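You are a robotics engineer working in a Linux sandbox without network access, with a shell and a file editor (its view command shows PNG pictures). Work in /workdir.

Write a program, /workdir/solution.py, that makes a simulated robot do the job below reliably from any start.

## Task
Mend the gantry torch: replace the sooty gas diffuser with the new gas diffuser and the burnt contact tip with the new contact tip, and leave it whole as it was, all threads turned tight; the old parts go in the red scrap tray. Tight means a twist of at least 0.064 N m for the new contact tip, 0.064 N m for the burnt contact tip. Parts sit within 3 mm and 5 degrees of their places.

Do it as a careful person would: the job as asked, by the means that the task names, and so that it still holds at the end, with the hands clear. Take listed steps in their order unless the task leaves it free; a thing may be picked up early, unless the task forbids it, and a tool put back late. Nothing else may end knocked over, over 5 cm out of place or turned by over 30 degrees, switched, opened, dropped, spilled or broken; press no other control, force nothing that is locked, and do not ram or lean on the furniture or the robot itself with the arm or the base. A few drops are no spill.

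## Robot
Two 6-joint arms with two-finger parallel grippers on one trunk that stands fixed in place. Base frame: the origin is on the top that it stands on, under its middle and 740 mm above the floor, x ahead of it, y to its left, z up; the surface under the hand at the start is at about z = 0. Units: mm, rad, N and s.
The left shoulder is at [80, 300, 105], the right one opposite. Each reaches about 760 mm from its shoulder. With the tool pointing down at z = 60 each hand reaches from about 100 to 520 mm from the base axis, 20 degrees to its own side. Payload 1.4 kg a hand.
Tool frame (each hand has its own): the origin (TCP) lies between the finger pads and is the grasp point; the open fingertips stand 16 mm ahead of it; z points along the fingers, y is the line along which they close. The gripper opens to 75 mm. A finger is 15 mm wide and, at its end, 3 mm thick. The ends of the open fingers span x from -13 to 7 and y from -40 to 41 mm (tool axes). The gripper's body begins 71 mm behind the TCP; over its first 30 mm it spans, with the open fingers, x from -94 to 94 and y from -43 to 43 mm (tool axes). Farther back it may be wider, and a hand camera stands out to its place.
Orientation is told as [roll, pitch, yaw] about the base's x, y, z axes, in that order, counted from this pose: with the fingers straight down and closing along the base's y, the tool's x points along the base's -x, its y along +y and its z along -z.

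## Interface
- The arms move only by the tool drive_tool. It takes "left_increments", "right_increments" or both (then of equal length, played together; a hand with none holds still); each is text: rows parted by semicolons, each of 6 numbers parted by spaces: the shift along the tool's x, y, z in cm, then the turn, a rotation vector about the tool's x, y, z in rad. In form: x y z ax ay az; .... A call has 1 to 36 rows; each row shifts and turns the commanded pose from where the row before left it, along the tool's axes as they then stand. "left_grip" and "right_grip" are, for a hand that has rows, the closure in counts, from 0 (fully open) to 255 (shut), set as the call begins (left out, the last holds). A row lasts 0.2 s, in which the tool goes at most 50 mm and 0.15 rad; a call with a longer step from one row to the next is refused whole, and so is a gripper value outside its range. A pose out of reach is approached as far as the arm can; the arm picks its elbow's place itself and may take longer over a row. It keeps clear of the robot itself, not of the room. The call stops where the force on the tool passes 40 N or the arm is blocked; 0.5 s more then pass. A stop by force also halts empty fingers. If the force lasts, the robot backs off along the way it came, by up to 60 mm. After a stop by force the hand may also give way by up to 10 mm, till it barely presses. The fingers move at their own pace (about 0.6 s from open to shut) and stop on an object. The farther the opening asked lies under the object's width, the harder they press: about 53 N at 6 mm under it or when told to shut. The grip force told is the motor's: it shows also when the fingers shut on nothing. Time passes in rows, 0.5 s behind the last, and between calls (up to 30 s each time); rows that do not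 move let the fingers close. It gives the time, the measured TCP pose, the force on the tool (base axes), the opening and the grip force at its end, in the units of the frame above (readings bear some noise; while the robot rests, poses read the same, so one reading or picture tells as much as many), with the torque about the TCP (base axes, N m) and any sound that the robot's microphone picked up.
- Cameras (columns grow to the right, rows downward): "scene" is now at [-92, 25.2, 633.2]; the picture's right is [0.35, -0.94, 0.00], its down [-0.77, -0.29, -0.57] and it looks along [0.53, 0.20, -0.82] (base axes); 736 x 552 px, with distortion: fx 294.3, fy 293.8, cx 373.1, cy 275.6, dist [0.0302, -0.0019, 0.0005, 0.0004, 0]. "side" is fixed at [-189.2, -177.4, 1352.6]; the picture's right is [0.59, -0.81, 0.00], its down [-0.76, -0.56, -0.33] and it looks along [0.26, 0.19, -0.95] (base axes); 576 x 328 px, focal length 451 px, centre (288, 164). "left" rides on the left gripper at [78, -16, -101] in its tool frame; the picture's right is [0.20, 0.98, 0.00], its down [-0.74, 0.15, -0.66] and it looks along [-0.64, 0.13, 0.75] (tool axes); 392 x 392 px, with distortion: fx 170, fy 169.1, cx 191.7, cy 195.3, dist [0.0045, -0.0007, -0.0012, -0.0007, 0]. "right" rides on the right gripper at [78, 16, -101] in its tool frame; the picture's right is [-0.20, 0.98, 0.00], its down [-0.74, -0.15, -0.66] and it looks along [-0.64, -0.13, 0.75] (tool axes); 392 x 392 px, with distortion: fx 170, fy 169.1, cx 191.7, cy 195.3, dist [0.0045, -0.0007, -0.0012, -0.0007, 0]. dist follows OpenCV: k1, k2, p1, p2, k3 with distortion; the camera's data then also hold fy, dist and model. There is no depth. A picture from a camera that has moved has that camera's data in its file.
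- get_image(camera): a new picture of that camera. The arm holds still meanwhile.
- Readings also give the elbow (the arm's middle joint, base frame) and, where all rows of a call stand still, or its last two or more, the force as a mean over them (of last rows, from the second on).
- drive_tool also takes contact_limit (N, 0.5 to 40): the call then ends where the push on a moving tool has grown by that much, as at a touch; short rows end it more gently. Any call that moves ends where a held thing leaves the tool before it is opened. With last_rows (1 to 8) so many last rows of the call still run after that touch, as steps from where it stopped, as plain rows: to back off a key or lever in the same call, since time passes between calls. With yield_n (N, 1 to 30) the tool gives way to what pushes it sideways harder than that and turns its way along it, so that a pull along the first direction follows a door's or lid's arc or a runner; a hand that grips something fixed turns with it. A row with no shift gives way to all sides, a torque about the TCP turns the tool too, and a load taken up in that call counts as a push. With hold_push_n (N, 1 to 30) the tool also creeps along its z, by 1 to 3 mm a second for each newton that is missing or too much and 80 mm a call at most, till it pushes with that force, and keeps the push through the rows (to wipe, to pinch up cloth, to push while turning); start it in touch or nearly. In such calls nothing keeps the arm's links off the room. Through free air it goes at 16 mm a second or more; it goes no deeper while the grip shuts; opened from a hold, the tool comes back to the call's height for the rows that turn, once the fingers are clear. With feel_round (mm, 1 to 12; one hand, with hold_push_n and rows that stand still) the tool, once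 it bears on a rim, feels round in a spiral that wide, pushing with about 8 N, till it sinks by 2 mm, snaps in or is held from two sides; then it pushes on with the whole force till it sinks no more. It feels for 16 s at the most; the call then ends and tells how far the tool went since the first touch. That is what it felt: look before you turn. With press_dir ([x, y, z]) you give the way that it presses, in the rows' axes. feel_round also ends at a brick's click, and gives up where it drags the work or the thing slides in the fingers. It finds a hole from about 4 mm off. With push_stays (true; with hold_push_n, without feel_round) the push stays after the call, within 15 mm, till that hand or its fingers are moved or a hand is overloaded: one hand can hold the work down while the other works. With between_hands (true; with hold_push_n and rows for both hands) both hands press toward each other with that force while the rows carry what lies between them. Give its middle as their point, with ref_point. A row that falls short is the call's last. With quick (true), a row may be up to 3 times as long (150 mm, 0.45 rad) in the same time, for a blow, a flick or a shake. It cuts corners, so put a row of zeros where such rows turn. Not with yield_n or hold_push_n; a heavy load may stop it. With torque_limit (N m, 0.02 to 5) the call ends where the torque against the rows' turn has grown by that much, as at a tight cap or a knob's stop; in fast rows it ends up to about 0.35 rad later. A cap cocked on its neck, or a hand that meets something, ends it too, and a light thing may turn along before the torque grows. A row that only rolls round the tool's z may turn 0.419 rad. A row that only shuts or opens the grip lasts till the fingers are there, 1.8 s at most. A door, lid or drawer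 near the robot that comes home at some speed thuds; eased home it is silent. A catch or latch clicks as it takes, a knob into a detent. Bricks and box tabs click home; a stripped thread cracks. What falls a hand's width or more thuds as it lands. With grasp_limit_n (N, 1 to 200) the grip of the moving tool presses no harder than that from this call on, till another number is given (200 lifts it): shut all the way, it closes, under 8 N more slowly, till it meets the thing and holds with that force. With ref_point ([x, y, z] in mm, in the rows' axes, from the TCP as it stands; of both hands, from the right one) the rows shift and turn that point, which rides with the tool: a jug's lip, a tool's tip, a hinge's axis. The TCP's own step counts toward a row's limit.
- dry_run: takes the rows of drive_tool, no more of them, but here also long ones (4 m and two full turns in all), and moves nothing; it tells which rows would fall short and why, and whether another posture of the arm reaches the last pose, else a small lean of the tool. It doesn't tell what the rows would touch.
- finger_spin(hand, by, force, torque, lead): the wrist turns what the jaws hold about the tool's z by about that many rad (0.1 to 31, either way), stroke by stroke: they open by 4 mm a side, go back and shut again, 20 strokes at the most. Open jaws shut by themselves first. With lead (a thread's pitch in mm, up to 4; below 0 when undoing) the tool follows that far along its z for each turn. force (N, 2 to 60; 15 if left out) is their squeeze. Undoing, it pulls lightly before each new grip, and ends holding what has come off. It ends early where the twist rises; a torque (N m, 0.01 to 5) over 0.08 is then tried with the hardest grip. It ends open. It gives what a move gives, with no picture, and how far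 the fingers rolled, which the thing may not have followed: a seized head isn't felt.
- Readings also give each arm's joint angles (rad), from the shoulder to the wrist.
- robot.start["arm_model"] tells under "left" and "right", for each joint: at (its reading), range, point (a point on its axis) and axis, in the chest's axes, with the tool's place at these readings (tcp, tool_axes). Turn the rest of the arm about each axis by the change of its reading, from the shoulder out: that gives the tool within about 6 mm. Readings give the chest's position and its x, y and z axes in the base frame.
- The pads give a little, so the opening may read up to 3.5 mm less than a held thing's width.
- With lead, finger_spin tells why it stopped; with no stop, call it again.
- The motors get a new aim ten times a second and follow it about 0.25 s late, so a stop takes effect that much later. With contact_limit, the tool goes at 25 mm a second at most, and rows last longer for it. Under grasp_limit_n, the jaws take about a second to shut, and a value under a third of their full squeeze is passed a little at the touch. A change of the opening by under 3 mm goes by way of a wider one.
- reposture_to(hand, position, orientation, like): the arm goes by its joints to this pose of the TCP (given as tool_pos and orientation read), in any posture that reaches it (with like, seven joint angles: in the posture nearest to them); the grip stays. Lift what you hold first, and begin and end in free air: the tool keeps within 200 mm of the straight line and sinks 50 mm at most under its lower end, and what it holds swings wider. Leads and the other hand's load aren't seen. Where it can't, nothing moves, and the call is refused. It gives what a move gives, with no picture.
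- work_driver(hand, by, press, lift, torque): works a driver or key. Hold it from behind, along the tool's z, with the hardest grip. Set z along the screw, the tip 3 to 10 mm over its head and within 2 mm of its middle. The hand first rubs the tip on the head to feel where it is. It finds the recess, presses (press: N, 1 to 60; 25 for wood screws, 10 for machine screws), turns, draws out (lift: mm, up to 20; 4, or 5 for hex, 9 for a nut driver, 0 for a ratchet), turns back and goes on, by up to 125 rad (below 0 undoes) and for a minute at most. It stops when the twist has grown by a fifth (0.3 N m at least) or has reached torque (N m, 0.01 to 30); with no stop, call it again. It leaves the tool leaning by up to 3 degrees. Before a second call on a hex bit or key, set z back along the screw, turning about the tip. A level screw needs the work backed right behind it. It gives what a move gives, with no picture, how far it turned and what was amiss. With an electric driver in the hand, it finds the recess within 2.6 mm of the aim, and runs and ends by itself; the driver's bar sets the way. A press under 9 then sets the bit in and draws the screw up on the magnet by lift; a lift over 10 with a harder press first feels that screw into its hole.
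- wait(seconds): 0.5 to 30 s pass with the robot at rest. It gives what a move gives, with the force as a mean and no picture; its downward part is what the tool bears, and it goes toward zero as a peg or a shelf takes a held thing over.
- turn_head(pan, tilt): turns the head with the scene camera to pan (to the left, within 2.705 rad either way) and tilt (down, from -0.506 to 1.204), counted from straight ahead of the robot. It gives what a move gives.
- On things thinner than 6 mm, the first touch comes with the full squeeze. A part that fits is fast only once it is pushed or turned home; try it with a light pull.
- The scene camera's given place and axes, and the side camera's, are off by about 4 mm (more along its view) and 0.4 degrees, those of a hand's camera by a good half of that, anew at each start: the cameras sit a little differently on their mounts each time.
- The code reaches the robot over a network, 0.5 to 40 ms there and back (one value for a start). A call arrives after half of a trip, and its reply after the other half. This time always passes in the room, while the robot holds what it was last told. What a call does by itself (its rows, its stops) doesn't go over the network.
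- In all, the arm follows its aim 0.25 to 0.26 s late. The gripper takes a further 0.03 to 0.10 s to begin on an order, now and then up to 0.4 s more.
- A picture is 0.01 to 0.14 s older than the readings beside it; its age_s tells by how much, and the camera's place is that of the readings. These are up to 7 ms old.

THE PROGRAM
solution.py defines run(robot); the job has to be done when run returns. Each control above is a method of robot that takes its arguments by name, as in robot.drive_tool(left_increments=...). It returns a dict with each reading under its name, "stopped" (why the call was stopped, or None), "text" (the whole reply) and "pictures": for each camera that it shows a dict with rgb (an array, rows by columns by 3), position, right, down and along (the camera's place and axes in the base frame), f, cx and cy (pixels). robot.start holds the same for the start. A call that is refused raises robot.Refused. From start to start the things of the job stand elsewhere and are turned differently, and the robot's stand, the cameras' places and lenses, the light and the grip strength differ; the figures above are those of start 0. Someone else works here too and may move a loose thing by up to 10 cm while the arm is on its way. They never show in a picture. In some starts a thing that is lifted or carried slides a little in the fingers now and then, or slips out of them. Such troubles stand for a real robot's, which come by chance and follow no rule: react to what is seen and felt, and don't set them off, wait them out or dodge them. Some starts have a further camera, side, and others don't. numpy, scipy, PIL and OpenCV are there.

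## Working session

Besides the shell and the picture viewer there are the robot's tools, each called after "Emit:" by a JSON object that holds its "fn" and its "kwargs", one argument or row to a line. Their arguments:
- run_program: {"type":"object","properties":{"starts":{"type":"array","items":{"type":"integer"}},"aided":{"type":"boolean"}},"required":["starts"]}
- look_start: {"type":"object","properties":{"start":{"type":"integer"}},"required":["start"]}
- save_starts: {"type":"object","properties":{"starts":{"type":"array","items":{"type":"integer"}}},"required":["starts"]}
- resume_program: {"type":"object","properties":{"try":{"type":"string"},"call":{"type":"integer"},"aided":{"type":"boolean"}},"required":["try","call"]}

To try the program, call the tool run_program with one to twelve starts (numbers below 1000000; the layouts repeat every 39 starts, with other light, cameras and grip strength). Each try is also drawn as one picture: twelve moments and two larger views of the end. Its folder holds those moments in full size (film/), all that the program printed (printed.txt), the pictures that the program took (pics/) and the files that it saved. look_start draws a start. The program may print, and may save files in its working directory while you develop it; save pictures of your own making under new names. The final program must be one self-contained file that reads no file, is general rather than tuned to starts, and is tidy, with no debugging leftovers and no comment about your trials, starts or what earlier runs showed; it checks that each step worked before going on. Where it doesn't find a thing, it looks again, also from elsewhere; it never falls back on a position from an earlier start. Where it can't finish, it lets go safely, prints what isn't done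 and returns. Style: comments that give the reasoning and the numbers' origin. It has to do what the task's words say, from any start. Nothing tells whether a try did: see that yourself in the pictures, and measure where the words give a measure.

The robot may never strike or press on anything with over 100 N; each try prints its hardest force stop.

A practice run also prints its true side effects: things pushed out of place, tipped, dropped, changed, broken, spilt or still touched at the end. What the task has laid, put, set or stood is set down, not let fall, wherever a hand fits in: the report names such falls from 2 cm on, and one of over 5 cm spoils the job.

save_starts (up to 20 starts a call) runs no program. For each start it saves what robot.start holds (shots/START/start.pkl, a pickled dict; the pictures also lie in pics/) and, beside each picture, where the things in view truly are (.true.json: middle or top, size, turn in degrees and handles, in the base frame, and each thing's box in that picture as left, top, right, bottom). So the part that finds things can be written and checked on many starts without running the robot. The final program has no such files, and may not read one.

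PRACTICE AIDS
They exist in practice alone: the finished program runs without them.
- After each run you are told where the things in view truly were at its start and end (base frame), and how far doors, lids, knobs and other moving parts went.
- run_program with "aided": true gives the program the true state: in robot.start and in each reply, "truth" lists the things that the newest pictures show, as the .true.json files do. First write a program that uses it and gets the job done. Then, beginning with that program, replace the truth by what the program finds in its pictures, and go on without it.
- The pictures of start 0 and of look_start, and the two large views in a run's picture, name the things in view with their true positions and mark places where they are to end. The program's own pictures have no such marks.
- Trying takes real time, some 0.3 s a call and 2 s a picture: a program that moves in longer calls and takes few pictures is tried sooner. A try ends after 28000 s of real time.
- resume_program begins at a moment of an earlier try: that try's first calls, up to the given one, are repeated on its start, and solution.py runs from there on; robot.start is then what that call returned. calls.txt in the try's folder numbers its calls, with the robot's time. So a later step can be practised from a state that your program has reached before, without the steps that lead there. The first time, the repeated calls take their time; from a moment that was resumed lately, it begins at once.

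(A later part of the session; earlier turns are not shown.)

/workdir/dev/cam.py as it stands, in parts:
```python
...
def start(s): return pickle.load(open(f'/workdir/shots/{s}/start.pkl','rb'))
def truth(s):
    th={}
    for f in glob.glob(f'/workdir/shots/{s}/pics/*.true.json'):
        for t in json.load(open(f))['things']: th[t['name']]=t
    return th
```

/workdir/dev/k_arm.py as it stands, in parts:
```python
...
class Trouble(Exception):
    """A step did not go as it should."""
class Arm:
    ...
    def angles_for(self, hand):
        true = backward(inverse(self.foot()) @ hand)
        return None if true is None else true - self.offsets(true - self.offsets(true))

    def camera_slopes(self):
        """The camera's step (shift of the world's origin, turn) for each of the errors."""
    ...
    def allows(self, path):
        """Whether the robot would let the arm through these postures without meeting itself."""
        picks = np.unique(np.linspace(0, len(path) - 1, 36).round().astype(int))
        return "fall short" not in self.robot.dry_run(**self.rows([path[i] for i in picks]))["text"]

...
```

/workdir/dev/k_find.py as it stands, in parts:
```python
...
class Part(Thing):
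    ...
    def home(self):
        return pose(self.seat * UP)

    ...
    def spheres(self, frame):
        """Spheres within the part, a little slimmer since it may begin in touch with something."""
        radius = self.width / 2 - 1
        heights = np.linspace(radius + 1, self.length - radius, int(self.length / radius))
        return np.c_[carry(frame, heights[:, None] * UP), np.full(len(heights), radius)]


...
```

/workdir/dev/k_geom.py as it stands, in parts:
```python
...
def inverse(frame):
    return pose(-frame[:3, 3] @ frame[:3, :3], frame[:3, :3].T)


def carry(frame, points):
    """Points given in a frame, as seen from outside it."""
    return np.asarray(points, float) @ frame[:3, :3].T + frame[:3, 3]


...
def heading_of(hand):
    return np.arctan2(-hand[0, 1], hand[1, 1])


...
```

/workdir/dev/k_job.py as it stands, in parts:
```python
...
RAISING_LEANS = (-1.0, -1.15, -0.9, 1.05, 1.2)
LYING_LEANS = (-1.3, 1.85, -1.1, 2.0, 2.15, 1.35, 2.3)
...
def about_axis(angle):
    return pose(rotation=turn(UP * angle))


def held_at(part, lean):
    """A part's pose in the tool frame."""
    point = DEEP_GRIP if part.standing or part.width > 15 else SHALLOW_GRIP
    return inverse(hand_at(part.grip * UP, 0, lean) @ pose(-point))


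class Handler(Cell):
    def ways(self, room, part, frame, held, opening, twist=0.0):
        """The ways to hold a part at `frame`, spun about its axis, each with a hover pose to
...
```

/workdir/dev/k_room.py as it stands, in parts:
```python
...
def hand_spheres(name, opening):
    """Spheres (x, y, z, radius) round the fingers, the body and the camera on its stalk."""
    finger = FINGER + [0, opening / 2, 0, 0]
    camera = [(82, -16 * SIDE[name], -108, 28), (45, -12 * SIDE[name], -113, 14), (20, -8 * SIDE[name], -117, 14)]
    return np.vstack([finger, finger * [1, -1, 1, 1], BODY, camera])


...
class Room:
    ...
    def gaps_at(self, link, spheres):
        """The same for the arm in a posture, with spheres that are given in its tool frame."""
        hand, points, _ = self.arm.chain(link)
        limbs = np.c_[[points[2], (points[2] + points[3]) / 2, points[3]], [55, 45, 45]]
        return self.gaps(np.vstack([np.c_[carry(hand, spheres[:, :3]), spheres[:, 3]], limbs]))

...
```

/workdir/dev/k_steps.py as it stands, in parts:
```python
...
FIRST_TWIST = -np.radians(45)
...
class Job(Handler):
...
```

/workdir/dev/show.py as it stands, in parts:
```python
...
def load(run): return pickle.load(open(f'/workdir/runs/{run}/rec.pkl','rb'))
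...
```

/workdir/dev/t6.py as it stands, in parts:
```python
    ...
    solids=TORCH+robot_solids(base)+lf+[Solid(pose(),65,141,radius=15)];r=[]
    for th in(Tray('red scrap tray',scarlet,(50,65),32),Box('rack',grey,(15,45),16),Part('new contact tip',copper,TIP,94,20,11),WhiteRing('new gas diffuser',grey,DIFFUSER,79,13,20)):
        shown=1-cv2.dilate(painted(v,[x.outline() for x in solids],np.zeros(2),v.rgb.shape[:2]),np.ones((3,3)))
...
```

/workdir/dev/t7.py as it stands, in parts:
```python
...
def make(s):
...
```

```bash
cd /workdir/dev; cat k_steps.py; cat t7.py; cat k_test.py; cat show.py; cat cam.py
```

```text
from k_job import *

# ---------------------------------------------------------------------------
# The job
# ---------------------------------------------------------------------------

HOLDER_TOP = 101.0
PITCH = 1.0  # mm; a right-hand thread of four turns
FIRST_TWIST = -np.radians(45)
# Places to try for an opening, in steps along and across the hand's heading. The camera
# measures a held part well across its line of sight, less well along it.
HOPS = [(0, 0), (1, 0), (-1, 0), (0, 0), (2, 0), (-2, 0), (0, 1), (0, -1),
        (1, 1), (-1, -1), (1, -1), (-1, 1), (3, 0), (-3, 0)]
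HOP = 1.7  # mm; the chamfers catch a tip or diffuser from about 1.4 mm off
# Squeezed with 22 N, the hexagon slips round in the pads at a reading near 0.3 N m, which
# spares the thread. The joints' friction reads 0.11 N m at most, so a reading of 0.2 N m is
# a true twist of 0.09 N m or more, against the 0.064 N m that are asked.
TIGHTENING_FORCE, TIGHT_READING = 22, 0.2


class Job(Handler):
    # -- threads

    def turning_plans(self, part, way_round, goals=None):
        """Plans whose arc turns the tip by two flats, or by one where there is no room for that."""
        plans, opening = [], part.width + 17
        for rank, lean in enumerate((0.28, 0.42, 0.18)):
            held = held_at(part, lean)
            for arm in self.arms:
                room = self.room(arm, part)
                ways = {way.spin: way for way in self.ways(room, part, part.frame, held, opening)}
                stranded = goals and not any(self.ways(room, part, goal, held, opening) for goal in goals(arm))
                for first, steps in np.ndindex(len(HEADINGS), 9):
                    arc = [ways.get(HEADINGS[(first + way_round * i) % len(HEADINGS)]) for i in range(steps + 1)]
                    if steps in (4, 8) and all(arc):
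                        cost = np.mean([way.cost for way in arc]) + 3 * rank + 25 * (steps == 4) + 60 * bool(stranded)
                        plans.append(Plan(cost, arm, held, opening, arc[0], [way.hand for way in arc]))
        return sorted(plans, key=lambda plan: plan.cost)

    def holds_fast(self, arm):
        """A light pull: a thread keeps the hand within a millimetre, else it rises by 4 to 8."""
        arm.follow([arm.link], free=False)
        before = arm.hand
        arm.move(raised(before, 8), stride=4.0, free=False)
        self.rose = arm.hand[2, 3] - before[2, 3]
        return self.rose < 2.8

    def swing_back(self, plan, arc):
        plan.arm.jaws(plan.opening)
        plan.arm.move(*arc[::-1], stride=35.0)

    def unscrew(self, part, goals):
        """Turns the tip out stroke by stroke, and ends holding it."""
        plan = self.approach(part, self.turning_plans(part, 1, goals))
        arm, planned = plan.arm, part.frame[2, 3]
        gain = PITCH * (len(plan.arc) - 1) / len(HEADINGS)
        for stroke in range(int(8 * PITCH / gain)):
            arc = [raised(hand, part.frame[2, 3] - planned) for hand in plan.arc]
            if stroke % 4 == 0:
                self.look(arm)
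            self.grip_on_torch(arm, part, arc[0], plan.held)
            arm.move(*[raised(hand, gain) for hand in arc[1:]], stride=35.0, free=False)
            part.frame = raised(part.frame, min(gain, part.seat + part.play - part.frame[2, 3]))
            if part.frame[2, 3] > part.seat + 2.5:
                held = inverse(arm.hand) @ part.frame
                if not self.holds_fast(arm):
                    part.frame = arm.hand @ held
                    self.lift(arm, part, raised(arc[-1], 45))
                    return arm
            arm.follow([arm.link], free=False)
            self.swing_back(plan, arc[:-1])
        raise Trouble(f"the {part.name} does not come out")

    def tighten(self, part):
        """Turns the tip in until two strokes in a row meet the twist of its seat."""
        plan = self.approach(part, self.turning_plans(part, -1))
        arm, planned, felt = plan.arm, part.frame[2, 3], 0
        gain = PITCH * (len(plan.arc) - 1) / len(HEADINGS)
        for stroke in range(int(8 * PITCH / gain)):
            arc = [raised(hand, part.frame[2, 3] - planned) for hand in plan.arc]
            if stroke % 4 == 0:
                self.look(arm)
            self.grip_on_torch(arm, part, arc[0], plan.held, TIGHTENING_FORCE)
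            self.twists = []
            # The twist shows for some 20 degrees before the hexagon slips; it is read every 15.
            for step in range(1, len(arc)):
                arm.move(raised(arc[step], -1.5), stride=35.0, free=False)
                twist = arm.reply[arm.name + "_ft_torque"][2]
                self.twists.append(twist)
                if twist > TIGHT_READING:
                    break
            felt = felt + 1 if twist > TIGHT_READING else 0
            part.frame = raised(part.frame, max(-gain, part.seat - part.frame[2, 3]))
            if felt == 2:
                arm.jaws(plan.opening)
                arm.move(raised(arm.hand, 45), stride=12.0)
                return arm
            self.swing_back(plan, arc[:step])
        raise Trouble(f"the {part.name} does not get tight")

    # -- putting parts on

    def foot_height(self, arm):
        return (arm.hand @ arm.held)[2, 3]

    def tries(self, arm, entry, depth, hop, twist=0.0):
        """Brings the load over the torch and lowers it at one place after another, aiming
        `depth` below the height `entry` at which it may catch. Yields each time, with the
        hand's pose for its foot at height 0."""
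        part = arm.load
        _, way = self.bring(arm, [part.home], twist)
        self.measure_load(arm, self.look(arm))
        clear = max(entry, *(other.seat + other.length for other in self.things if other.mounted), HOLDER_TOP) + 5
        for count, offset in enumerate(HOPS):
            hand = about_axis(way.spin) @ pose((*hop * np.array(offset), 0)) @ inverse(arm.held)
            if count == 0:
                arm.move(raised(hand, clear), stride=10.0)
                self.look(arm)
            for height in sorted({clear if count == 0 else 0, entry + 4} - {0}, reverse=True):
                arm.settle(raised(hand, height), 0.5, arm.held[:3, 3], height=1.2)
            arm.move(raised(hand, entry - depth), stride=3.0, free=False)
            self.check_grip(arm, part)
            yield hand
            arm.move(raised(arm.hand, entry + 5 - self.foot_height(arm)), stride=4.0, free=False)
        raise Trouble(f"the {part.name} does not go on")

    def leave_mounted(self, arm):
        part = arm.load
        part.mounted, part.frame = True, raised(part.home, part.play)
        self.let_go(arm, part, 55 * UP)

    def slide_on(self, arm, entry, hop):
        """Slides the diffuser or the nozzle down the torch until it rests."""
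        part = arm.load
        rest = part.seat + part.play
        for hand in self.tries(arm, entry, 8, hop):
            if self.foot_height(arm) < entry - 3.5:
                arm.move(raised(hand, rest - 3), stride=4.0, free=False)
                if self.foot_height(arm) < rest + 5:
                    return self.leave_mounted(arm)

    def start_thread(self, arm):
        """Sets the tip into the holder and turns it, until a pull shows that the thread has it."""
        for hand in self.tries(arm, HOLDER_TOP, 7, HOP, FIRST_TWIST):
            arm.move(*[about_axis(FIRST_TWIST * i / 3) @ raised(hand, HOLDER_TOP - 7) for i in (1, 2, 3)], free=False)
            if self.holds_fast(arm):
                return self.leave_mounted(arm)

    def press_home(self, part):
        """Takes a fresh, centred grip and presses the nozzle over its O-rings. The joints give,
        so the aim goes ever deeper, till the nozzle has gone down."""
        plan = self.approach(part, self.plans(part, (0.15, 0.28, 0.42), lambda arm: [part.home]))
        arm, hand = plan.arm, plan.way.hand
        self.look(arm)
        self.grip_on_torch(arm, part, hand, plan.held, 40)
        start = arm.hand[2, 3]
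        for depth in range(12, 45, 5):
            arm.move(raised(hand, -depth), stride=4.0, free=False)
            if "snap" in arm.reply["text"] or start - arm.hand[2, 3] > part.frame[2, 3] - part.seat - 1:
                break
        self.let_go(arm, part, 55 * UP)
        return arm

    # -- the steps; each takes up from wherever an earlier go at it ended

    def locate(self, part):
        """Brings the knowledge of the bench up to date, and finds the part if it is lost."""
        if part.frame is None:
            self.search(part, self.lost_over_torch)
        else:
            self.survey()

    def check_on_torch(self, arm, part, expected):
        share = self.share_seen(self.look(arm), part, part.frame if expected else part.home)
        self.share = share
        if (share > 0.5) != expected:
            part.mounted, part.frame = False, None
            raise Trouble(f"the {part.name} is {'not' if expected else 'still'} on the torch")

    def take_nozzle_off(self):
        part = self.nozzle
        self.locate(part)
        if part.mounted:
            plans = self.plans(part, UPRIGHT_LEANS[:4], lambda arm: self.spots_for(arm, part, [pose()]))
            self.put_aside(self.take_off(part, plans))
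            self.search(part)

    def tray_spots(self, part, postures):
        return [self.tray.frame @ pose((x, y, Tray.FLOOR) - carry(posture, part.middle) * FLAT) @ posture
                for y in (-30, 30, 0) for x in (0,) for posture in postures]

    def scrap(self, part):
        self.locate(part)
        if self.tray.frame is None:
            self.search(self.tray)
        if not part.mounted and self.tray.holds(part.centre):
            return
        postures = part.postures[:1] if part.standing else part.postures[1::6]

        def goals(arm):
            return self.tray_spots(part, postures)

        if not part.mounted:
            arm = self.fetch(part, goals, upright=False)
        elif part is self.old_tip:
            arm = self.unscrew(part, goals)
        else:
            arm = self.take_off(part, self.plans(part, UPRIGHT_LEANS[:4], goals))
        for _ in range(4):
            goal, way = self.bring(arm, goals(arm), count=len(goals(arm)))
            expected = self.tray.frame
            if not self.sees(self.look(arm), self.tray, arm):
                self.search(self.tray)
            elif norm((self.tray.frame - expected)[:3, 3]) < 8:
                break
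        else:
            raise Trouble("the scrap tray is not where it seemed")
        self.set_down(arm, goal, way)
        self.check_scrapped(arm, part)

    def check_scrapped(self, arm, part):
        view = self.look(arm)
        floor = painted(view, [Solid(pose(part.frame[:3, 3]), 0, 10, radius=40).outline()], np.zeros(2), view.rgb.shape[:2])
        size = painted(view, [carry(part.frame, piece) for piece in part.pieces], np.zeros(2), view.rgb.shape[:2]).sum()
        self.share = (soot(*tones(view)) * floor * self.shown(view, arm, part)).sum() / size
        if self.share < 0.2:
            part.frame = None
            raise Trouble(f"the {part.name} is not seen in the tray")

    def fit_diffuser(self):
        part = self.new_diffuser
        self.locate(part)
        if not part.mounted:
            arm = self.fetch(part, lambda arm: [part.home])
            self.slide_on(arm, HOLDER_TOP, HOP)
            self.check_on_torch(arm, part, True)

    def fit_tip(self):
        part = self.new_tip
        self.locate(part)
        if not part.mounted:
            self.start_thread(self.fetch(part, lambda arm: [part.home], twist=FIRST_TWIST))
            self.park()
        self.check_on_torch(self.tighten(part), part, True)

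    def fit_nozzle(self):
        part = self.nozzle
        self.locate(part)
        if not part.mounted:
            self.slide_on(self.fetch(part, lambda arm: [part.home]), self.new_diffuser.seat + 20, 1.5 * HOP)
            self.park()
        arm = self.press_home(part)
        view = self.look(arm)
        into_hand = inverse(arm.hand)
        doubt = np.diag(np.array([0.7, 0.7, 6, 0.03, 0.03, 1e-4]) ** 2)
        step, _, agreeing = match(view, lambda frame, reach: part.edges(
            view, frame, reach, lambda p: in_hand(carry(into_hand, p), arm.opening)), raised(part.home, 3), doubt, (8, 6, 4, 3))
        self.fitted = step, agreeing
        part.frame = raised(part.home, max(3 + step[2], 0))
        if agreeing < 30:
            self.check_on_torch(arm, part, True)
        if part.frame[2, 3] > part.seat + 2.5:
            raise Trouble("the nozzle is not home")

    def recover(self):
        """After trouble: whatever is still held is set down, and the arms are parked."""
        for arm in self.arms:
            near_torch = norm(arm.hand[:2, 3]) < 40
            if abs(arm.link - PARKED[arm.name]).max() > 0.06:
                self.lost_over_torch = near_torch
            if arm.load and not -3.5 < arm.opening - arm.load.width < 2.5:
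                arm.load = None
            if not arm.load and arm.opening < 40 and (near_torch or arm.hand[2, 3] < 60):
                arm.jaws(arm.opening + 14)
        self.rise()
        for arm in self.arms:
            if arm.load:
                self.put_aside(arm)
        self.park()

    def prepare(self):
        if self.base is None:
            self.set_up()
        for arm in self.arms:
            if not arm.calibrated:
                self.calibrate(arm)
        for thing in self.tray, self.new_tip, self.new_diffuser:
            if thing.frame is None:
                self.search(thing)

    def run(self):
        self.lost_over_torch = False
        steps = [("find the torch, the tray and the new parts", self.prepare),
                 ("take the nozzle off", self.take_nozzle_off),
                 ("put the burnt contact tip in the scrap tray", lambda: self.scrap(self.old_tip)),
                 ("put the sooty gas diffuser in the scrap tray", lambda: self.scrap(self.old_diffuser)),
                 ("fit the new gas diffuser", self.fit_diffuser),
                 ("screw the new contact tip in tight", self.fit_tip),
                 ("put the nozzle back on", self.fit_nozzle)]
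        for index, (name, step) in enumerate(steps):
            for attempt in range(5):
                try:
                    if attempt:
                        self.recover()
                    step()
                    break
                except Trouble as trouble:
                    print(f"{name}: {trouble}")
            else:
                print("Not done:", "; ".join(name for name, _ in steps[index:]))
                return self.recover()
        self.park()
        print("The torch is mended.")
# offline planning on all layouts, from the true places
from k_steps import *
from cam import start,truth
import sys,time
np.set_printoptions(precision=1,suppress=True,linewidth=170)
def make(s):
    class R:start=start(s)
    t=truth(s);j=Job(R);N=np.array(t['long copper nozzle']['centre'])*FLAT;j.base=pose(-N);j.fixtures=TORCH+robot_solids(j.base)
    for a in j.arms:a.shoulder=j.base@a.shoulder_in_base;a.link=PARKED[a.name].copy();a.errors*=0
    L=t['leaflet'];r=turn(UP*np.radians(L['yaw']+90));f=pose(np.array(L['centre'])*FLAT-N-96.5*r[:,0],r@turn(LEFTWARD*.35))
    j.leaflet=[Solid(f@pose(80*AHEAD),-10,288,(80,210),6)];j.tray.frame=pose((-10,300,0));j.rack.frame=pose((30,-220,0))
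    for p,n in((j.new_tip,'new contact tip'),(j.new_diffuser,'new gas diffuser')):
        c=np.array(t[n]['centre'])-N
        if t[n]['tilt']:
            d={1:-10,4:214,8:-7}[s];p.frame=spun(p.postures[1],np.zeros(3),np.radians(d));p.frame[:2,3]+=(c-p.centre)[:2]
        else:p.frame=pose(c*FLAT+UP*(8 if c[2]>25 else 0))
    v=View(R.start['pictures']['scene'],j.base@given_pose(R.start['pictures']['scene']));v.rgb[:]=(170,132,98);j.overview=v
    return j
def d(pl):
    if not pl:return 'NONE'
    p=pl[0];ax=p.held[:3,2];return '%s%d/%.2f/%d%s'%(p.arm.name[0],np.degrees(p.way.spin),np.arctan2(-ax[0],-ax[2]),p.cost,'x%d'%len(p.arc) if len(p.arc) else '')
if __name__=='__main__':
  for s in map(int,sys.argv[1:]):
    t0=time.time();j=make(s);o=[]
    p=j.nozzle;pl=j.plans(p,UPRIGHT_LEANS[:4],lambda a:j.spots_for(a,p,[pose()]));o.append(d(pl));p.frame=next(j.spots_for(pl[0].arm,p,[pose()]));p.mounted=False;o.append(p.frame[:2,3].astype(int))
    p=j.old_tip;o.append(d(j.turning_plans(p,1,lambda a:j.tray_spots(p,[pose()]))));p.frame=None;p.mounted=False
    p=j.old_diffuser;o.append(d(j.plans(p,UPRIGHT_LEANS[:4],lambda a:j.tray_spots(p,[pose()]))));p.frame=None;p.mounted=False
    for p,tw in((j.new_diffuser,0),(j.new_tip,FIRST_TWIST),(j.nozzle,0)):
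        g=lambda a:[p.home];le=UPRIGHT_LEANS if p.standing else RAISING_LEANS;pl=j.plans(p,le,g,tw);o.append('|'+d(pl))
        if not pl:
            st={a:j.stages(a,p,le,g,tw) for a in j.arms};o.append('stage '+d(j.plans(p,UPRIGHT_LEANS if p.standing else LYING_LEANS,st.get)))
        p.frame=raised(p.home,p.play);p.mounted=True
        if p is j.new_tip:o.append(d(j.turning_plans(p,-1)))
    o.append(d(j.plans(p,(.15,.28,.42),lambda a:[p.home])))
    print(s,*o,'%ds'%(time.time()-t0),flush=True)
from k_arm import *
import pickle,time
np.set_printoptions(precision=2,suppress=True,linewidth=170)
NOZ=[(65,13.75),(122,13.75),(141,10.5)]
def sight_torch(arm,view,top=141,profile=None,first=False):
    S=arm.camera_slopes();doubt=S@arm.doubt@S.T;hand=inverse(arm.hand);op=arm.opening
    def edges(torch,reach):
        H=hand@torch
        solid=lambda p:in_torch(p,top)|in_hand(carry(H,p),op)
        E=[plate_edges(view,torch,reach,solid)]
        if profile is not None and reach<5: E.append(turned_edges(view,torch,reach,profile,lambda p:in_hand(carry(hand,p),op),profile[0][0]+2))
        return joined(E)
    sp=np.sqrt(np.trace(doubt[:3,:3]))
    s0=rough_torch(view,doubt) if sp>6 else np.zeros(6)
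    if s0 is None: return 0,
    step,cov,n=match(view,edges,np.eye(4),doubt,(8,6,4,3,2.5) if sp>2.5 else (4,3,2.5),s0);torch=nudge(step)
    old=arm.hand
    if n>=(100 if sp>6 else 40):
        view.frame=inverse(torch)@view.frame;arm.learn(view.frame,cov)
    return n,step_of(arm.hand@inverse(old))[3:]*1e3,arm.hand[:3,3]-old[:3,3],np.sqrt(np.diag(cov))[:3]
class Rec:
    """records pictures with the believed poses"""
    def __init__(s): s.L=[]
    def add(s,tag,arm,view,**kw):
        s.L.append(dict(tag=tag,h=arm.name,rgb=view.rgb.astype(np.uint8),focal=view.focal,centre=view.centre,dist=view.dist,frame=view.frame.copy(),hand=arm.hand,opening=arm.opening,link=arm.link.copy(),**kw))
    def save(s): pickle.dump(s.L,open('rec.pkl','wb'))
def unrec(l):
    v=View.__new__(View);v.rgb=l['rgb'].astype(np.float32);v.focal,v.centre,v.dist,v.frame=l['focal'],l['centre'],l['dist'],l['frame'].copy();return v
def truths(r): return {t['name']:t for t in r['truth']}
def save_arm(a,**kw): pickle.dump({k:v for k,v in a.__dict__.items() if k not in('robot','reply')}|kw,open('arm.pkl','wb'))
def load_arm(robot,run):
    a=Arm.__new__(Arm);a.__dict__.update(pickle.load(open(f'/workdir/runs/{run}/arm.pkl','rb')));a.robot=robot;a.reply=robot.start;return a
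def heard(a): return [l for l in a.reply['text'].split('\n') if 'heard' in l or 'stop' in l]
def tr(a,name,cam='scene'):
    t=truths(a.robot.get_image(camera=cam)).get(name);return t and (t['centre'],t['yaw'],t['tilt'])
GP=np.array([-1,0,8.])
def G(h,z=114,lean=.28,xy=(0,0)): return hand_at((*xy,z),np.radians(h),lean)@pose(-GP)
def looker(a,rec,name,top=139):
    def look(tag,show=True,fit=True,**kw):
        g=a.robot.get_image(camera=a.name);v=View(g['pictures'][a.name],a.camera_on(a.hand));r=sight_torch(a,v,top,**kw) if fit else [0];t=truths(g).get(name);rec.add(tag,a,v,truth=truths(g))
        if show:print(tag,r[0],carry(a.hand,GP).round(1),'h',round(np.degrees(heading_of(a.hand))),a.opening,a.reply[a.name+'_ft_force'],a.reply[a.name+'_ft_torque'][2],t and (*[int(x) for x in t['centre']],t['yaw'],t['tilt']),*heard(a))
        return t
    return look
from k_test import *
from plot import grid
def draw(v,sets=(),sc=2,box=None,gamma=1,tag=''):
    x,y,w,h=box or (0,0,v.rgb.shape[1],v.rgb.shape[0]);x=int(np.clip(x,0,v.rgb.shape[1]-w));y=int(np.clip(y,0,v.rgb.shape[0]-h))
    im=cv2.resize((255*(v.rgb[y:y+h,x:x+w,::-1]/255)**gamma).astype(np.uint8),None,fx=sc,fy=sc,interpolation=cv2.INTER_CUBIC)
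    for U,c in zip(sets,[(0,255,0),(255,0,255),(0,255,255),(255,255,0),(0,0,255)]*9):
        for u in np.reshape(U,(-1,2)): cv2.circle(im,tuple(((u-[x,y]+.5)*sc*8).astype(int).tolist()),6,c,-1,cv2.LINE_AA,3)
    cv2.putText(im,str(tag),(3,14),0,.5,(0,255,255));return im
def around(v,p,w,h=None):
    h=h or w;u=v.project(np.array(p,float));return (u[0]-w/2,u[1]-h/2,w,h)
def load(run): return pickle.load(open(f'/workdir/runs/{run}/rec.pkl','rb'))
def out(T,cols): grid(T,cols,'/workdir/pics/s.png')
from base import *
import cv2,json,glob
def camR(c):
    M=np.array([c['right'],c['down'],c['along']],float).T
    u,_,v=np.linalg.svd(M);return u@v
def proj(c,P,pos=None,R=None):
    pos=c['position'] if pos is None else pos;R=camR(c) if R is None else R
    d=(np.asarray(P,float)-pos)@R;x=d[...,0]/d[...,2];y=d[...,1]/d[...,2]
    k1,k2,p1,p2,k3=c.get('dist',np.zeros(5));r=x*x+y*y;g=1+k1*r+k2*r*r+k3*r**3
    return np.stack([c['cx']+c['f']*(x*g+2*p1*x*y+p2*(r+2*x*x)),c['cy']+c.get('fy',c['f'])*(y*g+p1*(r+2*y*y)+2*p2*x*y)],-1)
def start(s): return pickle.load(open(f'/workdir/shots/{s}/start.pkl','rb'))
def truth(s):
    th={}
    for f in glob.glob(f'/workdir/shots/{s}/pics/*.true.json'):
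        for t in json.load(open(f))['things']: th[t['name']]=t
    return th
```

```bash
cd /workdir/dev; cat > wrap.py <<'E'
# development only: logs what the job does, records the hand pictures with believed poses
import os
os.environ['OMP_NUM_THREADS']='1'
from k_steps import *
import k_arm,k_cell,k_job,k_steps,pickle,time,traceback
np.set_printoptions(precision=1,suppress=True,linewidth=200)
cv2.setNumThreads(1)
LOG=None;REC=[];J=[None];TRUTH={};NCALL=[0];NOW=[0.]
NAMES={'nozzle':'long copper nozzle','scrap tray':'red scrap tray'}
def log(*a):
    print('%4d %4.0f'%(NCALL[0],NOW[0]),*a,file=LOG,flush=True)
class Spy:
    def __init__(s,r):s._r=r;s.start=r.start;s.Refused=r.Refused
    def __getattr__(s,n):
        f=getattr(s._r,n)
        def g(**k):
            try:r=f(**k)
            except s.Refused as e:log('REFUSED',n,e);raise
            finally:NCALL[0]+=1
            if 'time' in r:NOW[0]=r['time']
            if n=='get_image' and r.get('truth'):
                TRUTH.clear();TRUTH.update({t['name']:t for t in r['truth']})
            h=[l for l in r.get('text','').split('\n') if 'heard' in l]
            if h or r.get('stopped'):log('   !!',n,h,r.get('stopped'))
            if n=='dry_run' and 'fall short' in r['text']:log('   dry:',r['text'][:150].replace('\n',' '))
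            return r
        return g
def where(a):
    h=a.hand;return '%s %s h%d l%.2f o%.1f'%(a.name[0],h[:3,3],np.degrees(heading_of(h)),np.arccos(-h[2,2]),a.opening)
def tw(name):
    t=TRUTH.get(NAMES.get(name,name));j=J[0]
    if not t or j.base is None:return None
    N=getattr(j,'N',None)
    return np.array(t['centre'])-N if N is not None else carry(j.base,t['centre'])
def hook(cls,name,after=None,before=None):
    f=getattr(cls,name)
    def g(self,*a,**k):
        if before:log(name,before(self,*a,**k))
        r=f(self,*a,**k)
        if after:
            m=after(self,r,*a,**k)
            if m is not None:log(name,m)
        return r
    setattr(cls,name,g)
def rec(j,arm,view,tag):
    REC.append(dict(tag=tag,n=NCALL[0],h=arm and arm.name,rgb=view.rgb.astype(np.uint8),focal=view.focal,centre=view.centre,dist=view.dist,frame=view.frame.copy(),
      hand=arm and arm.hand,opening=arm and arm.opening,link=arm and arm.link.copy(),load=arm and arm.load and arm.load.name,held=arm and arm.held,
      things={t.name:t.frame for t in j.things},truth={k:(tw(k),v['yaw'],v['tilt']) for k,v in TRUTH.items()}))
def st(j,r,arm,view):
    rec(j,arm,view,'look');S=arm.camera_slopes();d=np.sqrt(np.trace((S@arm.doubt@S.T)[:3,:3]))
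    m='#%d %s %s sd%.1f'%(len(REC)-1,r,where(arm),d)
    if arm.load and tw(arm.load.name) is not None:m+=' load err %s'%(carry(arm.hand@arm.held,arm.load.middle)-tw(arm.load.name))
    return m
hook(Cell,'sight_torch',st)
def se(j,r,view,thing,arm=None):
    t=tw(thing.name)
    if not r:return '%s NO (true %s)'%(thing.name,t)
    return '%s %s %s fit%.2f err %s'%(thing.name,thing.centre,'up' if thing.frame[2,2]>.7 else 'lying%d'%np.degrees(np.arctan2(thing.frame[1,2],thing.frame[0,2])),thing.fit,t is not None and thing.centre-t)
hook(Cell,'sees',se)
hook(Cell,'survey',lambda j,r,*a:rec(j,None,j.overview,'survey') or '#%d'%(len(REC)-1))
hook(Cell,'search',before=lambda j,t,*a:t.name)
hook(Handler,'approach',lambda j,r,p,pl:'%s cost%d op%d arc%d %s'%(p.name,r.cost,r.opening,len(r.arc),where(r.arm)))
hook(Handler,'shut_on',lambda j,r,a,p,*k:where(a)+' F%s'%np.array(a.reply[a.name+'_ft_force']))
hook(Handler,'lift',lambda j,r,a,p,*k,**kw:where(a))
def ml(j,r,a,v):
    t=tw(a.load.name);return '%s %d -> err %s'%(j.fitted[0]*[1,1,1,57,57,57],j.fitted[1],t is not None and carry(a.hand@a.held,a.load.middle)-t)
hook(Handler,'measure_load',ml)
hook(Handler,'bring',lambda j,r,a,*k,**kw:'%s goal %s'%(where(a),r[0][:3,3]))
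hook(Handler,'let_go',before=lambda j,a,p,away:where(a)+' foot %s F%s'%((a.hand@a.held)[:3,3] if a.load else '',np.array(a.reply[a.name+'_ft_force'])))
hook(Job,'holds_fast',lambda j,r,a:'%s rose %.1f %s'%(r,j.rose,where(a)))
hook(Job,'swing_back',before=lambda j,p,arc:where(p.arm)+' tw %s'%getattr(j,'twists',''))
hook(Job,'foot_height',lambda j,r,a:'%s F%s'%((a.hand@a.held)[:3,3],np.array(a.reply[a.name+'_ft_force'])))
hook(Job,'check_on_torch',lambda j,r,*a:'%.2f'%j.share)
hook(Job,'check_scrapped',lambda j,r,*a:'%.2f'%j.share)
hook(Job,'tighten',lambda j,r,*a:'%s'%j.twists)
hook(Job,'fit_nozzle',lambda j,r,*a:'%s %d'%(j.fitted[0]*[1,1,1,57,57,57],j.fitted[1]))
for n in 'prepare take_nozzle_off fit_diffuser fit_tip fit_nozzle recover'.split():hook(Job,n,before=lambda j:'========')
hook(Job,'scrap',before=lambda j,p:'======== '+p.name)
_init=Trouble.__init__
def ti(s,*a):_init(s,*a);log('TROUBLE',*a)
Trouble.__init__=ti
def run(robot):
    global LOG
    LOG=open('log.txt','w');t0=time.process_time()
    j=J[0]=Job(Spy(robot))
    for t in robot.start.get('truth') or []:
        if t['name']=='long copper nozzle':j.N=np.array(t['centre'])*FLAT
    try:j.run()
    except Exception:traceback.print_exc(file=LOG);print('CRASH',traceback.format_exc()[-600:])
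    finally:
        pickle.dump(REC,open('rec.pkl','wb'));print('calls',NCALL[0],'pics',len(REC),'time',NOW[0],'cpu %d'%(time.process_time()-t0))
E
cat > /workdir/solution.py <<'E'
import sys
sys.path.insert(0,'/workdir/dev')
from wrap import run
E
cat > t8.py <<'E'
from t7 import *
for s in map(int,sys.argv[1:]):
    j=make(s);j.nozzle.frame=None;j.nozzle.mounted=False;j.old_tip.frame=None;j.old_diffuser.frame=None;j.new_diffuser.frame=j.new_diffuser.home
    p=j.new_tip;print(s,p.centre)
    for lean in RAISING_LEANS+LYING_LEANS:
        held=held_at(p,lean);o=[]
        for a in j.arms:
            room=j.room(a,p)
            f=lambda W:[(int(np.degrees(w.spin)),int(w.cost)) for w in W[:3]]
            o+=[a.name,f(j.ways(room,p,p.frame,held,p.width+9)),f(j.ways(room,p,p.home,held,p.width+10,FIRST_TWIST))]
        print(lean,*o)
    a=j.arms[0];room=j.room(a,p);held=held_at(p,-1.0)
    for spin in HEADINGS:
        hand=p.frame@about_axis(spin)@inverse(held)
        if abs(hand[2,1])<.12:
            l=a.angles_for(hand);print(np.degrees(spin),hand[:3,3],hand[:3,2],l)
            if l is not None:print(room.gaps_at(l,hand_spheres(a.name,20)),room.gaps_at(l,p.spheres(held)))
E
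OMP_NUM_THREADS=1 python3 t8.py 1 4 8
```

```text
1 [  75.  -231.     5.5]
-1.0 right [] [] left [] []
-1.15 right [] [] left [] []
-0.9 right [] [] left [] []
1.05 right [] [(59, 2), (45, 2), (75, 3)] left [] [(-59, 2), (-75, 2), (-45, 2)]
1.2 right [] [(59, 2), (75, 4), (90, 6)] left [] [(-59, 2), (-75, 2), (-45, 3)]
-1.3 right [] [] left [] []
1.85 right [] [] left [] []
-1.1 right [] [] left [] []
2.0 right [] [] left [] []
2.15 right [] [] left [] []
1.35 right [] [] left [] [(0, 11), (-75, 12), (-29, 56)]
2.3 right [] [] left [] []
-180.0 [  78.4 -231.6   16.6] [-0.5  0.1 -0.8] [-0.1  0.4  1.9  1.5  0.   3.1]
[  0.9 170.8 786.7 139.4 205.8 271.8 318.2 191.3 184.6 183.5 183.6 351.1 325.6 320.3 549.7 154.  516.  191.2 -41.8 421.8 438.  547.5 423.1  15.9 180.4 494.  489.6 525.6] [  1.  184.  786.7 150.2 228.9 304.3 350.4 218.6 221.3 227.6 235.9 370.7 325.6 320.3 549.7 156.  542.9 183.8 -41.8 456.5 470.5 584.8 457.9   7.8 232.6 494.  489.6 525.6]
0.0 [  78.4 -231.6   -5.6] [-0.5  0.1  0.8] [-0.1  1.9  1.1  2.6  0.   0.1]
[-46.1 148.2 802.1 147.9 196.4 268.6 314.7 187.8 189.7 195.6 203.4 351.8 371.8 396.7 572.9 158.9 514.2 169.5 -55.4 417.9 438.8 545.6 419.2  -6.5 200.  587.4 645.6 612.8] [-46.1 148.2 802.1 147.9 196.4 268.6 314.7 187.8 189.7 195.6 203.4 351.8 371.8 396.7 573.6 158.9 514.2 169.5 -55.4 417.9 438.8 545.6 419.2  -6.5 200.  587.4 645.6 612.8]
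4 [-111.     9.     5.5]
-1.0 right [(-180, 2)] [] left [] []
-1.15 right [(-180, 0)] [] left [] []
-0.9 right [(-180, 4)] [] left [] []
1.05 right [] [(45, 2), (29, 2), (59, 3)] left [] [(-59, 2), (-45, 2), (-75, 2)]
1.2 right [] [(45, 2), (29, 3), (59, 3)] left [] [(-59, 2), (-45, 2), (-75, 3)]
-1.3 right [(-180, 0)] [] left [] []
1.85 right [] [] left [(0, 1)] []
-1.1 right [(-180, 0)] [] left [] []
2.0 right [] [] left [(0, 3)] []
2.15 right [] [] left [] []
1.35 right [] [] left [] [(-14, 4), (-29, 6), (0, 6)]
2.3 right [] [] left [] []
-180.0 [-113.8    7.1   16.6] [ 0.4  0.3 -0.8] [ 1.1 -0.6  2.7  0.5 -0.3 -0.5]
[  0.9  50.5 606.2  62.9  79.2  95.5 131.6  72.   66.3  65.   59.1 117.4 119.5 130.4 337.7  29.5 304.1  29.4 171.2 240.6 199.7 316.6 200.7 190.5  56.6 342.8 351.2 384.1] [  1.   47.4 647.   62.9  82.3  89.5 129.3  82.2  91.1 101.4 113.4 150.4 166.2 170.8 382.6  69.4 323.7  72.6 168.9 248.4 212.9 340.  214.1 217.5 110.7 386.7 380.9 438.1]
0.0 [-113.8    7.1   -5.6] [0.4 0.3 0.8] [ 1.1  2.1  1.9 -3.5 -0.3 -2.7]
[-76.8  19.4 546.3 288.9  58.4  39.2  67.   73.   85.8  96.4 108.4  71.5  91.2 168.2 278.9  32.7 220.3  24.1 141.2 170.3 119.5 243.  120.4 192.1 105.7 305.  417.  370.1] [-76.8  19.4 546.3 363.9  58.4  39.2  67.   73.   85.8  96.4 108.4  71.5  91.2 168.2 278.9 128.2 220.3  72.6 141.2 170.3 119.5 243.  120.4 217.5 105.7 305.  417.  370.1]
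8 [  74.  -211.     5.5]
-1.0 right [] [] left [] []
-1.15 right [] [] left [] []
-0.9 right [] [] left [] []
1.05 right [] [(59, 2), (45, 2), (75, 2)] left [] [(-45, 2), (-59, 2), (-29, 3)]
1.2 right [] [(59, 2), (45, 3), (75, 3)] left [] [(-45, 2), (-59, 2), (-29, 3)]
-1.3 right [] [] left [] []
1.85 right [(0, 2)] [] left [] []
-1.1 right [] [] left [] []
2.0 right [(0, 2)] [] left [] []
2.15 right [(0, 2)] [] left [] []
1.35 right [(0, 3)] [(59, 2), (75, 3), (90, 4)] left [] [(-14, 4), (-29, 5), (0, 12)]
2.3 right [(0, 3)] [] left [(0, 11)] []
-180.0 [  77.4 -211.4   16.6] [-0.5  0.1 -0.8] [0.3 0.6 1.6 1.5 0.2 2.8]
[  0.9 152.8 677.6 216.2 187.3 253.  299.3 173.5 166.5 164.9 164.5 320.8 296.6 299.9 474.4 153.9 434.5 240.5  45.2 402.7 419.  528.2 404.   15.5 161.4 460.4 455.5 479. ] [  1.  164.9 683.2 216.2 210.  285.2 331.3 199.8 202.9 209.5 218.1 332.9 296.6 299.9 502.4 153.9 456.1 232.6  47.6 437.3 451.7 565.7 438.8   6.6 214.8 460.4 455.5 482.1]
0.0 [  77.4 -211.4   -5.6] [-0.5  0.1  0.8] [0.3 2.1 0.6 3.  0.2 0.3]
[-71.  151.5 687.9 239.2 197.9 264.6 313.3 185.8 193.9 202.1 211.9 272.7 292.6 337.7 481.5 140.4 422.3 144.3  23.6 408.  424.2 532.3 409.4 -21.  208.7 501.1 588.2 536.6] [-71.  155.5 713.5 239.2 197.9 273.5 319.6 185.8 193.9 202.1 211.9 272.7 292.6 337.7 481.5 140.4 422.3 144.3  74.  426.9 432.2 554.7 427.9 -21.  208.7 501.1 588.2 536.6]
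```

Emit:
{"fn": "run_program", "kwargs": {
  "starts": [0],
  "aided": true
}}

```text
start 0: the program ran to its end; ended at 12 s after 8 calls; force stops 0; side effects: none; picture: runs/019_start0/film.png
truly, at the start (base frame, mm): new gas diffuser middle [242.0, -202.0, 10.0], turned 155.0 degrees; new contact tip middle [310.0, -40.0, 23.0], turned -57.0 degrees; long copper nozzle middle [280.0, 60.0, 103.0], turned -90.0 degrees; scrap top [270.0, 360.0, 4.0], turned -90.0 degrees; red scrap tray middle [270.0, 360.0, 16.0], turned -90.0 degrees; leaflet middle [486.0, 87.0, 133.0], turned -86.0 degrees
truly, at the end (base frame, mm): new gas diffuser middle [242.0, -202.0, 10.0], turned 155.0 degrees; new contact tip middle [310.0, -40.0, 23.0], turned -57.0 degrees; long copper nozzle middle [280.0, 60.0, 103.0], turned -90.0 degrees; scrap top [270.0, 360.0, 4.0], turned -90.0 degrees; red scrap tray middle [270.0, 360.0, 16.0], turned -90.0 degrees; leaflet middle [486.0, 87.0, 133.0], turned -86.0 degrees
CRASH kdir/dev/wrap.py", line 60, in <lambda>
    hook(Cell,'survey',lambda j,r,*a:rec(j,None,j.overview,'survey') or '#%d'%(len(REC)-1))
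                                     ~~~^^^^^^^^^^^^^^^^^^^^^^^^^^^^
  File "/workdir/dev/wrap.py", line 48, in rec
    things={t.name:t.frame for t in j.things},truth={k:(tw(k),v['yaw'],v['tilt']) for k,v in TRUTH.items()}))
                                                        ~~^^^
  File "/workdir/dev/wrap.py", line 34, in tw
    return np.array(t['centre'])-N if N is not None else carry(j.base,t['centre'])
                    ~^^^^^^^^^^
KeyError: 'centre'

calls 8 pics 0 time 12.2 cpu 1
```

```bash
cd /workdir/dev; sed -i "s/for t in r\['truth'\]})/for t in r['truth'] if 'centre' in t})/" wrap.py
cat > t8.py <<'E'
from t7 import *
np.set_printoptions(precision=2,suppress=True,linewidth=200)
for s in map(int,sys.argv[1:]):
    j=make(s);j.nozzle.frame=None;j.nozzle.mounted=False;j.old_tip.frame=None;j.old_diffuser.frame=None;j.new_diffuser.frame=j.new_diffuser.home
    p=j.new_tip;print(s,p.centre,truth(s)['leaflet'],truth(s)['new contact tip'])
    a=j.arms[0];room=j.room(a,p)
    for lean in 1.85,2.0,2.15,2.3,2.45:
        held=held_at(p,lean)
        hand=p.frame@inverse(held)
        l=a.angles_for(hand);print(lean,hand[:3,3],hand[:3,2],l)
        if l is not None:print(room.gaps_at(l,hand_spheres(a.name,20)).round(),room.gaps_at(l,p.spheres(held))[:1])
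    held=held_at(p,-1.0)
    for spin in HEADINGS:
        hand=p.home@about_axis(spin)@inverse(held);l=a.angles_for(hand);print(int(np.degrees(spin)),l)
E
OMP_NUM_THREADS=1 python3 t8.py 1
```

```text
1 [  75.  -231.     5.5] {'name': 'leaflet', 'centre': [454.0, -131.0, 133.0], 'size': [420.0, 193.0, 265.0], 'yaw': -100.0, 'tilt': 0, 'foot_top_z': [0.0, 265.0], 'box': [-13, 82, 45, 205]} {'name': 'new contact tip', 'centre': [305.0, -321.0, 6.0], 'size': [13.0, 11.0, 45.0], 'yaw': -100.0, 'tilt': 90, 'foot_top_z': [-3.0, 14.0]}
1.85 [  70.09 -230.13   17.79] [ 0.27 -0.05 -0.96] [-0.08 -0.12  2.37  0.62 -0.03 -0.09]
[  2. 152. 774. 150. 179. 252. 298. 164. 160. 161. 164. 272. 284. 253. 521.  57. 472. 106. -15. 411. 406. 533. 407.  16. 160. 457. 453. 514.] [1.]
2.0 [  68.31 -229.82   17.28] [ 0.41 -0.07 -0.91] [-0.07 -0.27  2.51  0.47 -0.04 -0.09]
[  1. 142. 772. 153. 174. 247. 294. 161. 158. 160. 164. 260. 275. 235. 516.  45. 464.  84.   4. 409. 401. 529. 402.  13. 161. 453. 449. 518.] [1.]
2.15 [  66.62 -229.52   16.51] [ 0.54 -0.1  -0.84] [-0.06 -0.41  2.65  0.33 -0.07 -0.1 ]
[  1. 133. 770. 156. 171. 245. 291. 160. 158. 161. 166. 251. 269. 221. 513.  35. 458.  64.   8. 408. 397. 525. 399.  10. 162. 453. 448. 527.] [1.]
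2.3 [  65.07 -229.25   15.49] [ 0.66 -0.12 -0.75] [-0.04 -0.56  2.8   0.18 -0.09 -0.1 ]
[  1. 127. 771. 159. 169. 244. 290. 160. 159. 160. 164. 244. 254. 214. 510.  29. 454.  48.   9. 406. 395. 523. 396.   6. 161. 457. 453. 538.] [1.]
2.45 [  63.68 -229.     14.24] [ 0.76 -0.13 -0.64] [-0.01 -0.71  2.94  0.03 -0.12 -0.1 ]
[ -8. 124. 770. 163. 169. 244. 290. 158. 155. 157. 161. 242. 241. 213. 500.  13. 452.  37.  10. 404. 394. 523. 396.   3. 158. 466. 462. 535.] [1.]
-180 [ 1.59 -0.11  2.42  0.87 -1.    1.53]
-165 [ 1.56 -0.45  2.67  0.52 -0.95  2.04]
-150 [ 1.42 -0.82  2.87  0.32 -0.72  2.55]
-135 [ 1.08 -1.1   2.95  0.31 -0.25  2.98]
-119 [ 0.62 -1.06  2.95  0.3   0.36 -2.9 ]
-105 [ 0.32 -0.75  2.84  0.34  0.78 -2.45]
-90 [ 0.2  -0.38  2.63  0.59  0.97 -1.94]
-75 [ 0.19 -0.05  2.37  0.94  1.   -1.44]
-59 [ 0.22  0.21  2.11  1.25  0.93 -1.05]
-45 [ 0.29  0.41  1.87  1.5   0.83 -0.78]
-29 [ 0.36  0.58  1.64  1.7   0.71 -0.59]
-14 [ 0.45  0.72  1.42  1.86  0.58 -0.44]
0 [ 0.55  0.85  1.21  2.01  0.45 -0.32]
14 [ 0.65  0.96  1.02  2.13  0.32 -0.21]
29 [ 0.75  1.05  0.86  2.22  0.19 -0.12]
45 [ 0.85  1.1   0.77  2.28  0.05 -0.03]
59 [ 0.95  1.09  0.78  2.27 -0.08  0.05]
75 [ 1.05  1.03  0.89  2.21 -0.21  0.14]
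90 [ 1.15  0.94  1.05  2.11 -0.35  0.23]
105 [ 1.25  0.83  1.25  1.98 -0.48  0.34]
119 [ 1.35  0.7   1.46  1.83 -0.61  0.47]
135 [ 1.43  0.55  1.69  1.66 -0.74  0.62]
150 [ 1.51  0.37  1.92  1.45 -0.85  0.83]
165 [ 1.57  0.16  2.16  1.19 -0.95  1.12]
```

Emit:
{"fn": "run_program", "kwargs": {
  "starts": [0],
  "aided": true
}}

```text
start 0: the program ran to its end; ended at 711 s after 262 calls; force stops 2, the hardest at 43 N; side effects: none; picture: runs/020_start0/film.png
truly, at the start (base frame, mm): new gas diffuser middle [242.0, -202.0, 10.0], turned 155.0 degrees; new contact tip middle [310.0, -40.0, 23.0], turned -57.0 degrees; long copper nozzle middle [280.0, 60.0, 103.0], turned -90.0 degrees; scrap top [270.0, 360.0, 4.0], turned -90.0 degrees; red scrap tray middle [270.0, 360.0, 16.0], turned -90.0 degrees; leaflet middle [486.0, 87.0, 133.0], turned -86.0 degrees
truly, at the end (base frame, mm): new gas diffuser middle [242.0, -202.0, 10.0], turned 155.0 degrees; new contact tip middle [310.0, -40.0, 23.0], turned -57.0 degrees; long copper nozzle middle [150.0, 2.0, 38.0], turned -75.0 degrees; sooty gas diffuser middle [280.0, 60.0, 89.0], turned -89.0 degrees; burnt contact tip middle [272.0, 391.0, 27.0], turned 29.0 degrees; scrap top [270.0, 360.0, 4.0], turned -90.0 degrees; red scrap tray middle [270.0, 360.0, 16.0], turned -90.0 degrees; leaflet middle [486.0, 87.0, 133.0], turned -86.0 degrees
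take the nozzle off: the left arm stopped: stopped in row 17 (left hand): the force on the tool passed its limit at 43 N (the readings are from after the stop); the commanded pose is now the measured one
take the nozzle off: the left arm stopped: stopped in row 18 (left hand): the force on the tool passed its limit at 43 N (the readings are from after the stop); the commanded pose is now the measured one
put the burnt contact tip in the scrap tray: the burnt contact tip is not seen in the tray
put the burnt contact tip in the scrap tray: the burnt contact tip is not to be found
put the burnt contact tip in the scrap tray: no hand gets at the burnt contact tip
put the burnt contact tip in the scrap tray: no hand gets at the burnt contact tip
put the burnt contact tip in the scrap tray: no hand gets at the burnt contact tip
Not done: put the burnt contact tip in the scrap tray; put the sooty gas diffuser in the scrap tray; fit the new gas diffuser; screw the new contact tip in tight; put the nozzle back on
calls 262 pics 39 time 696.3 cpu 51
```

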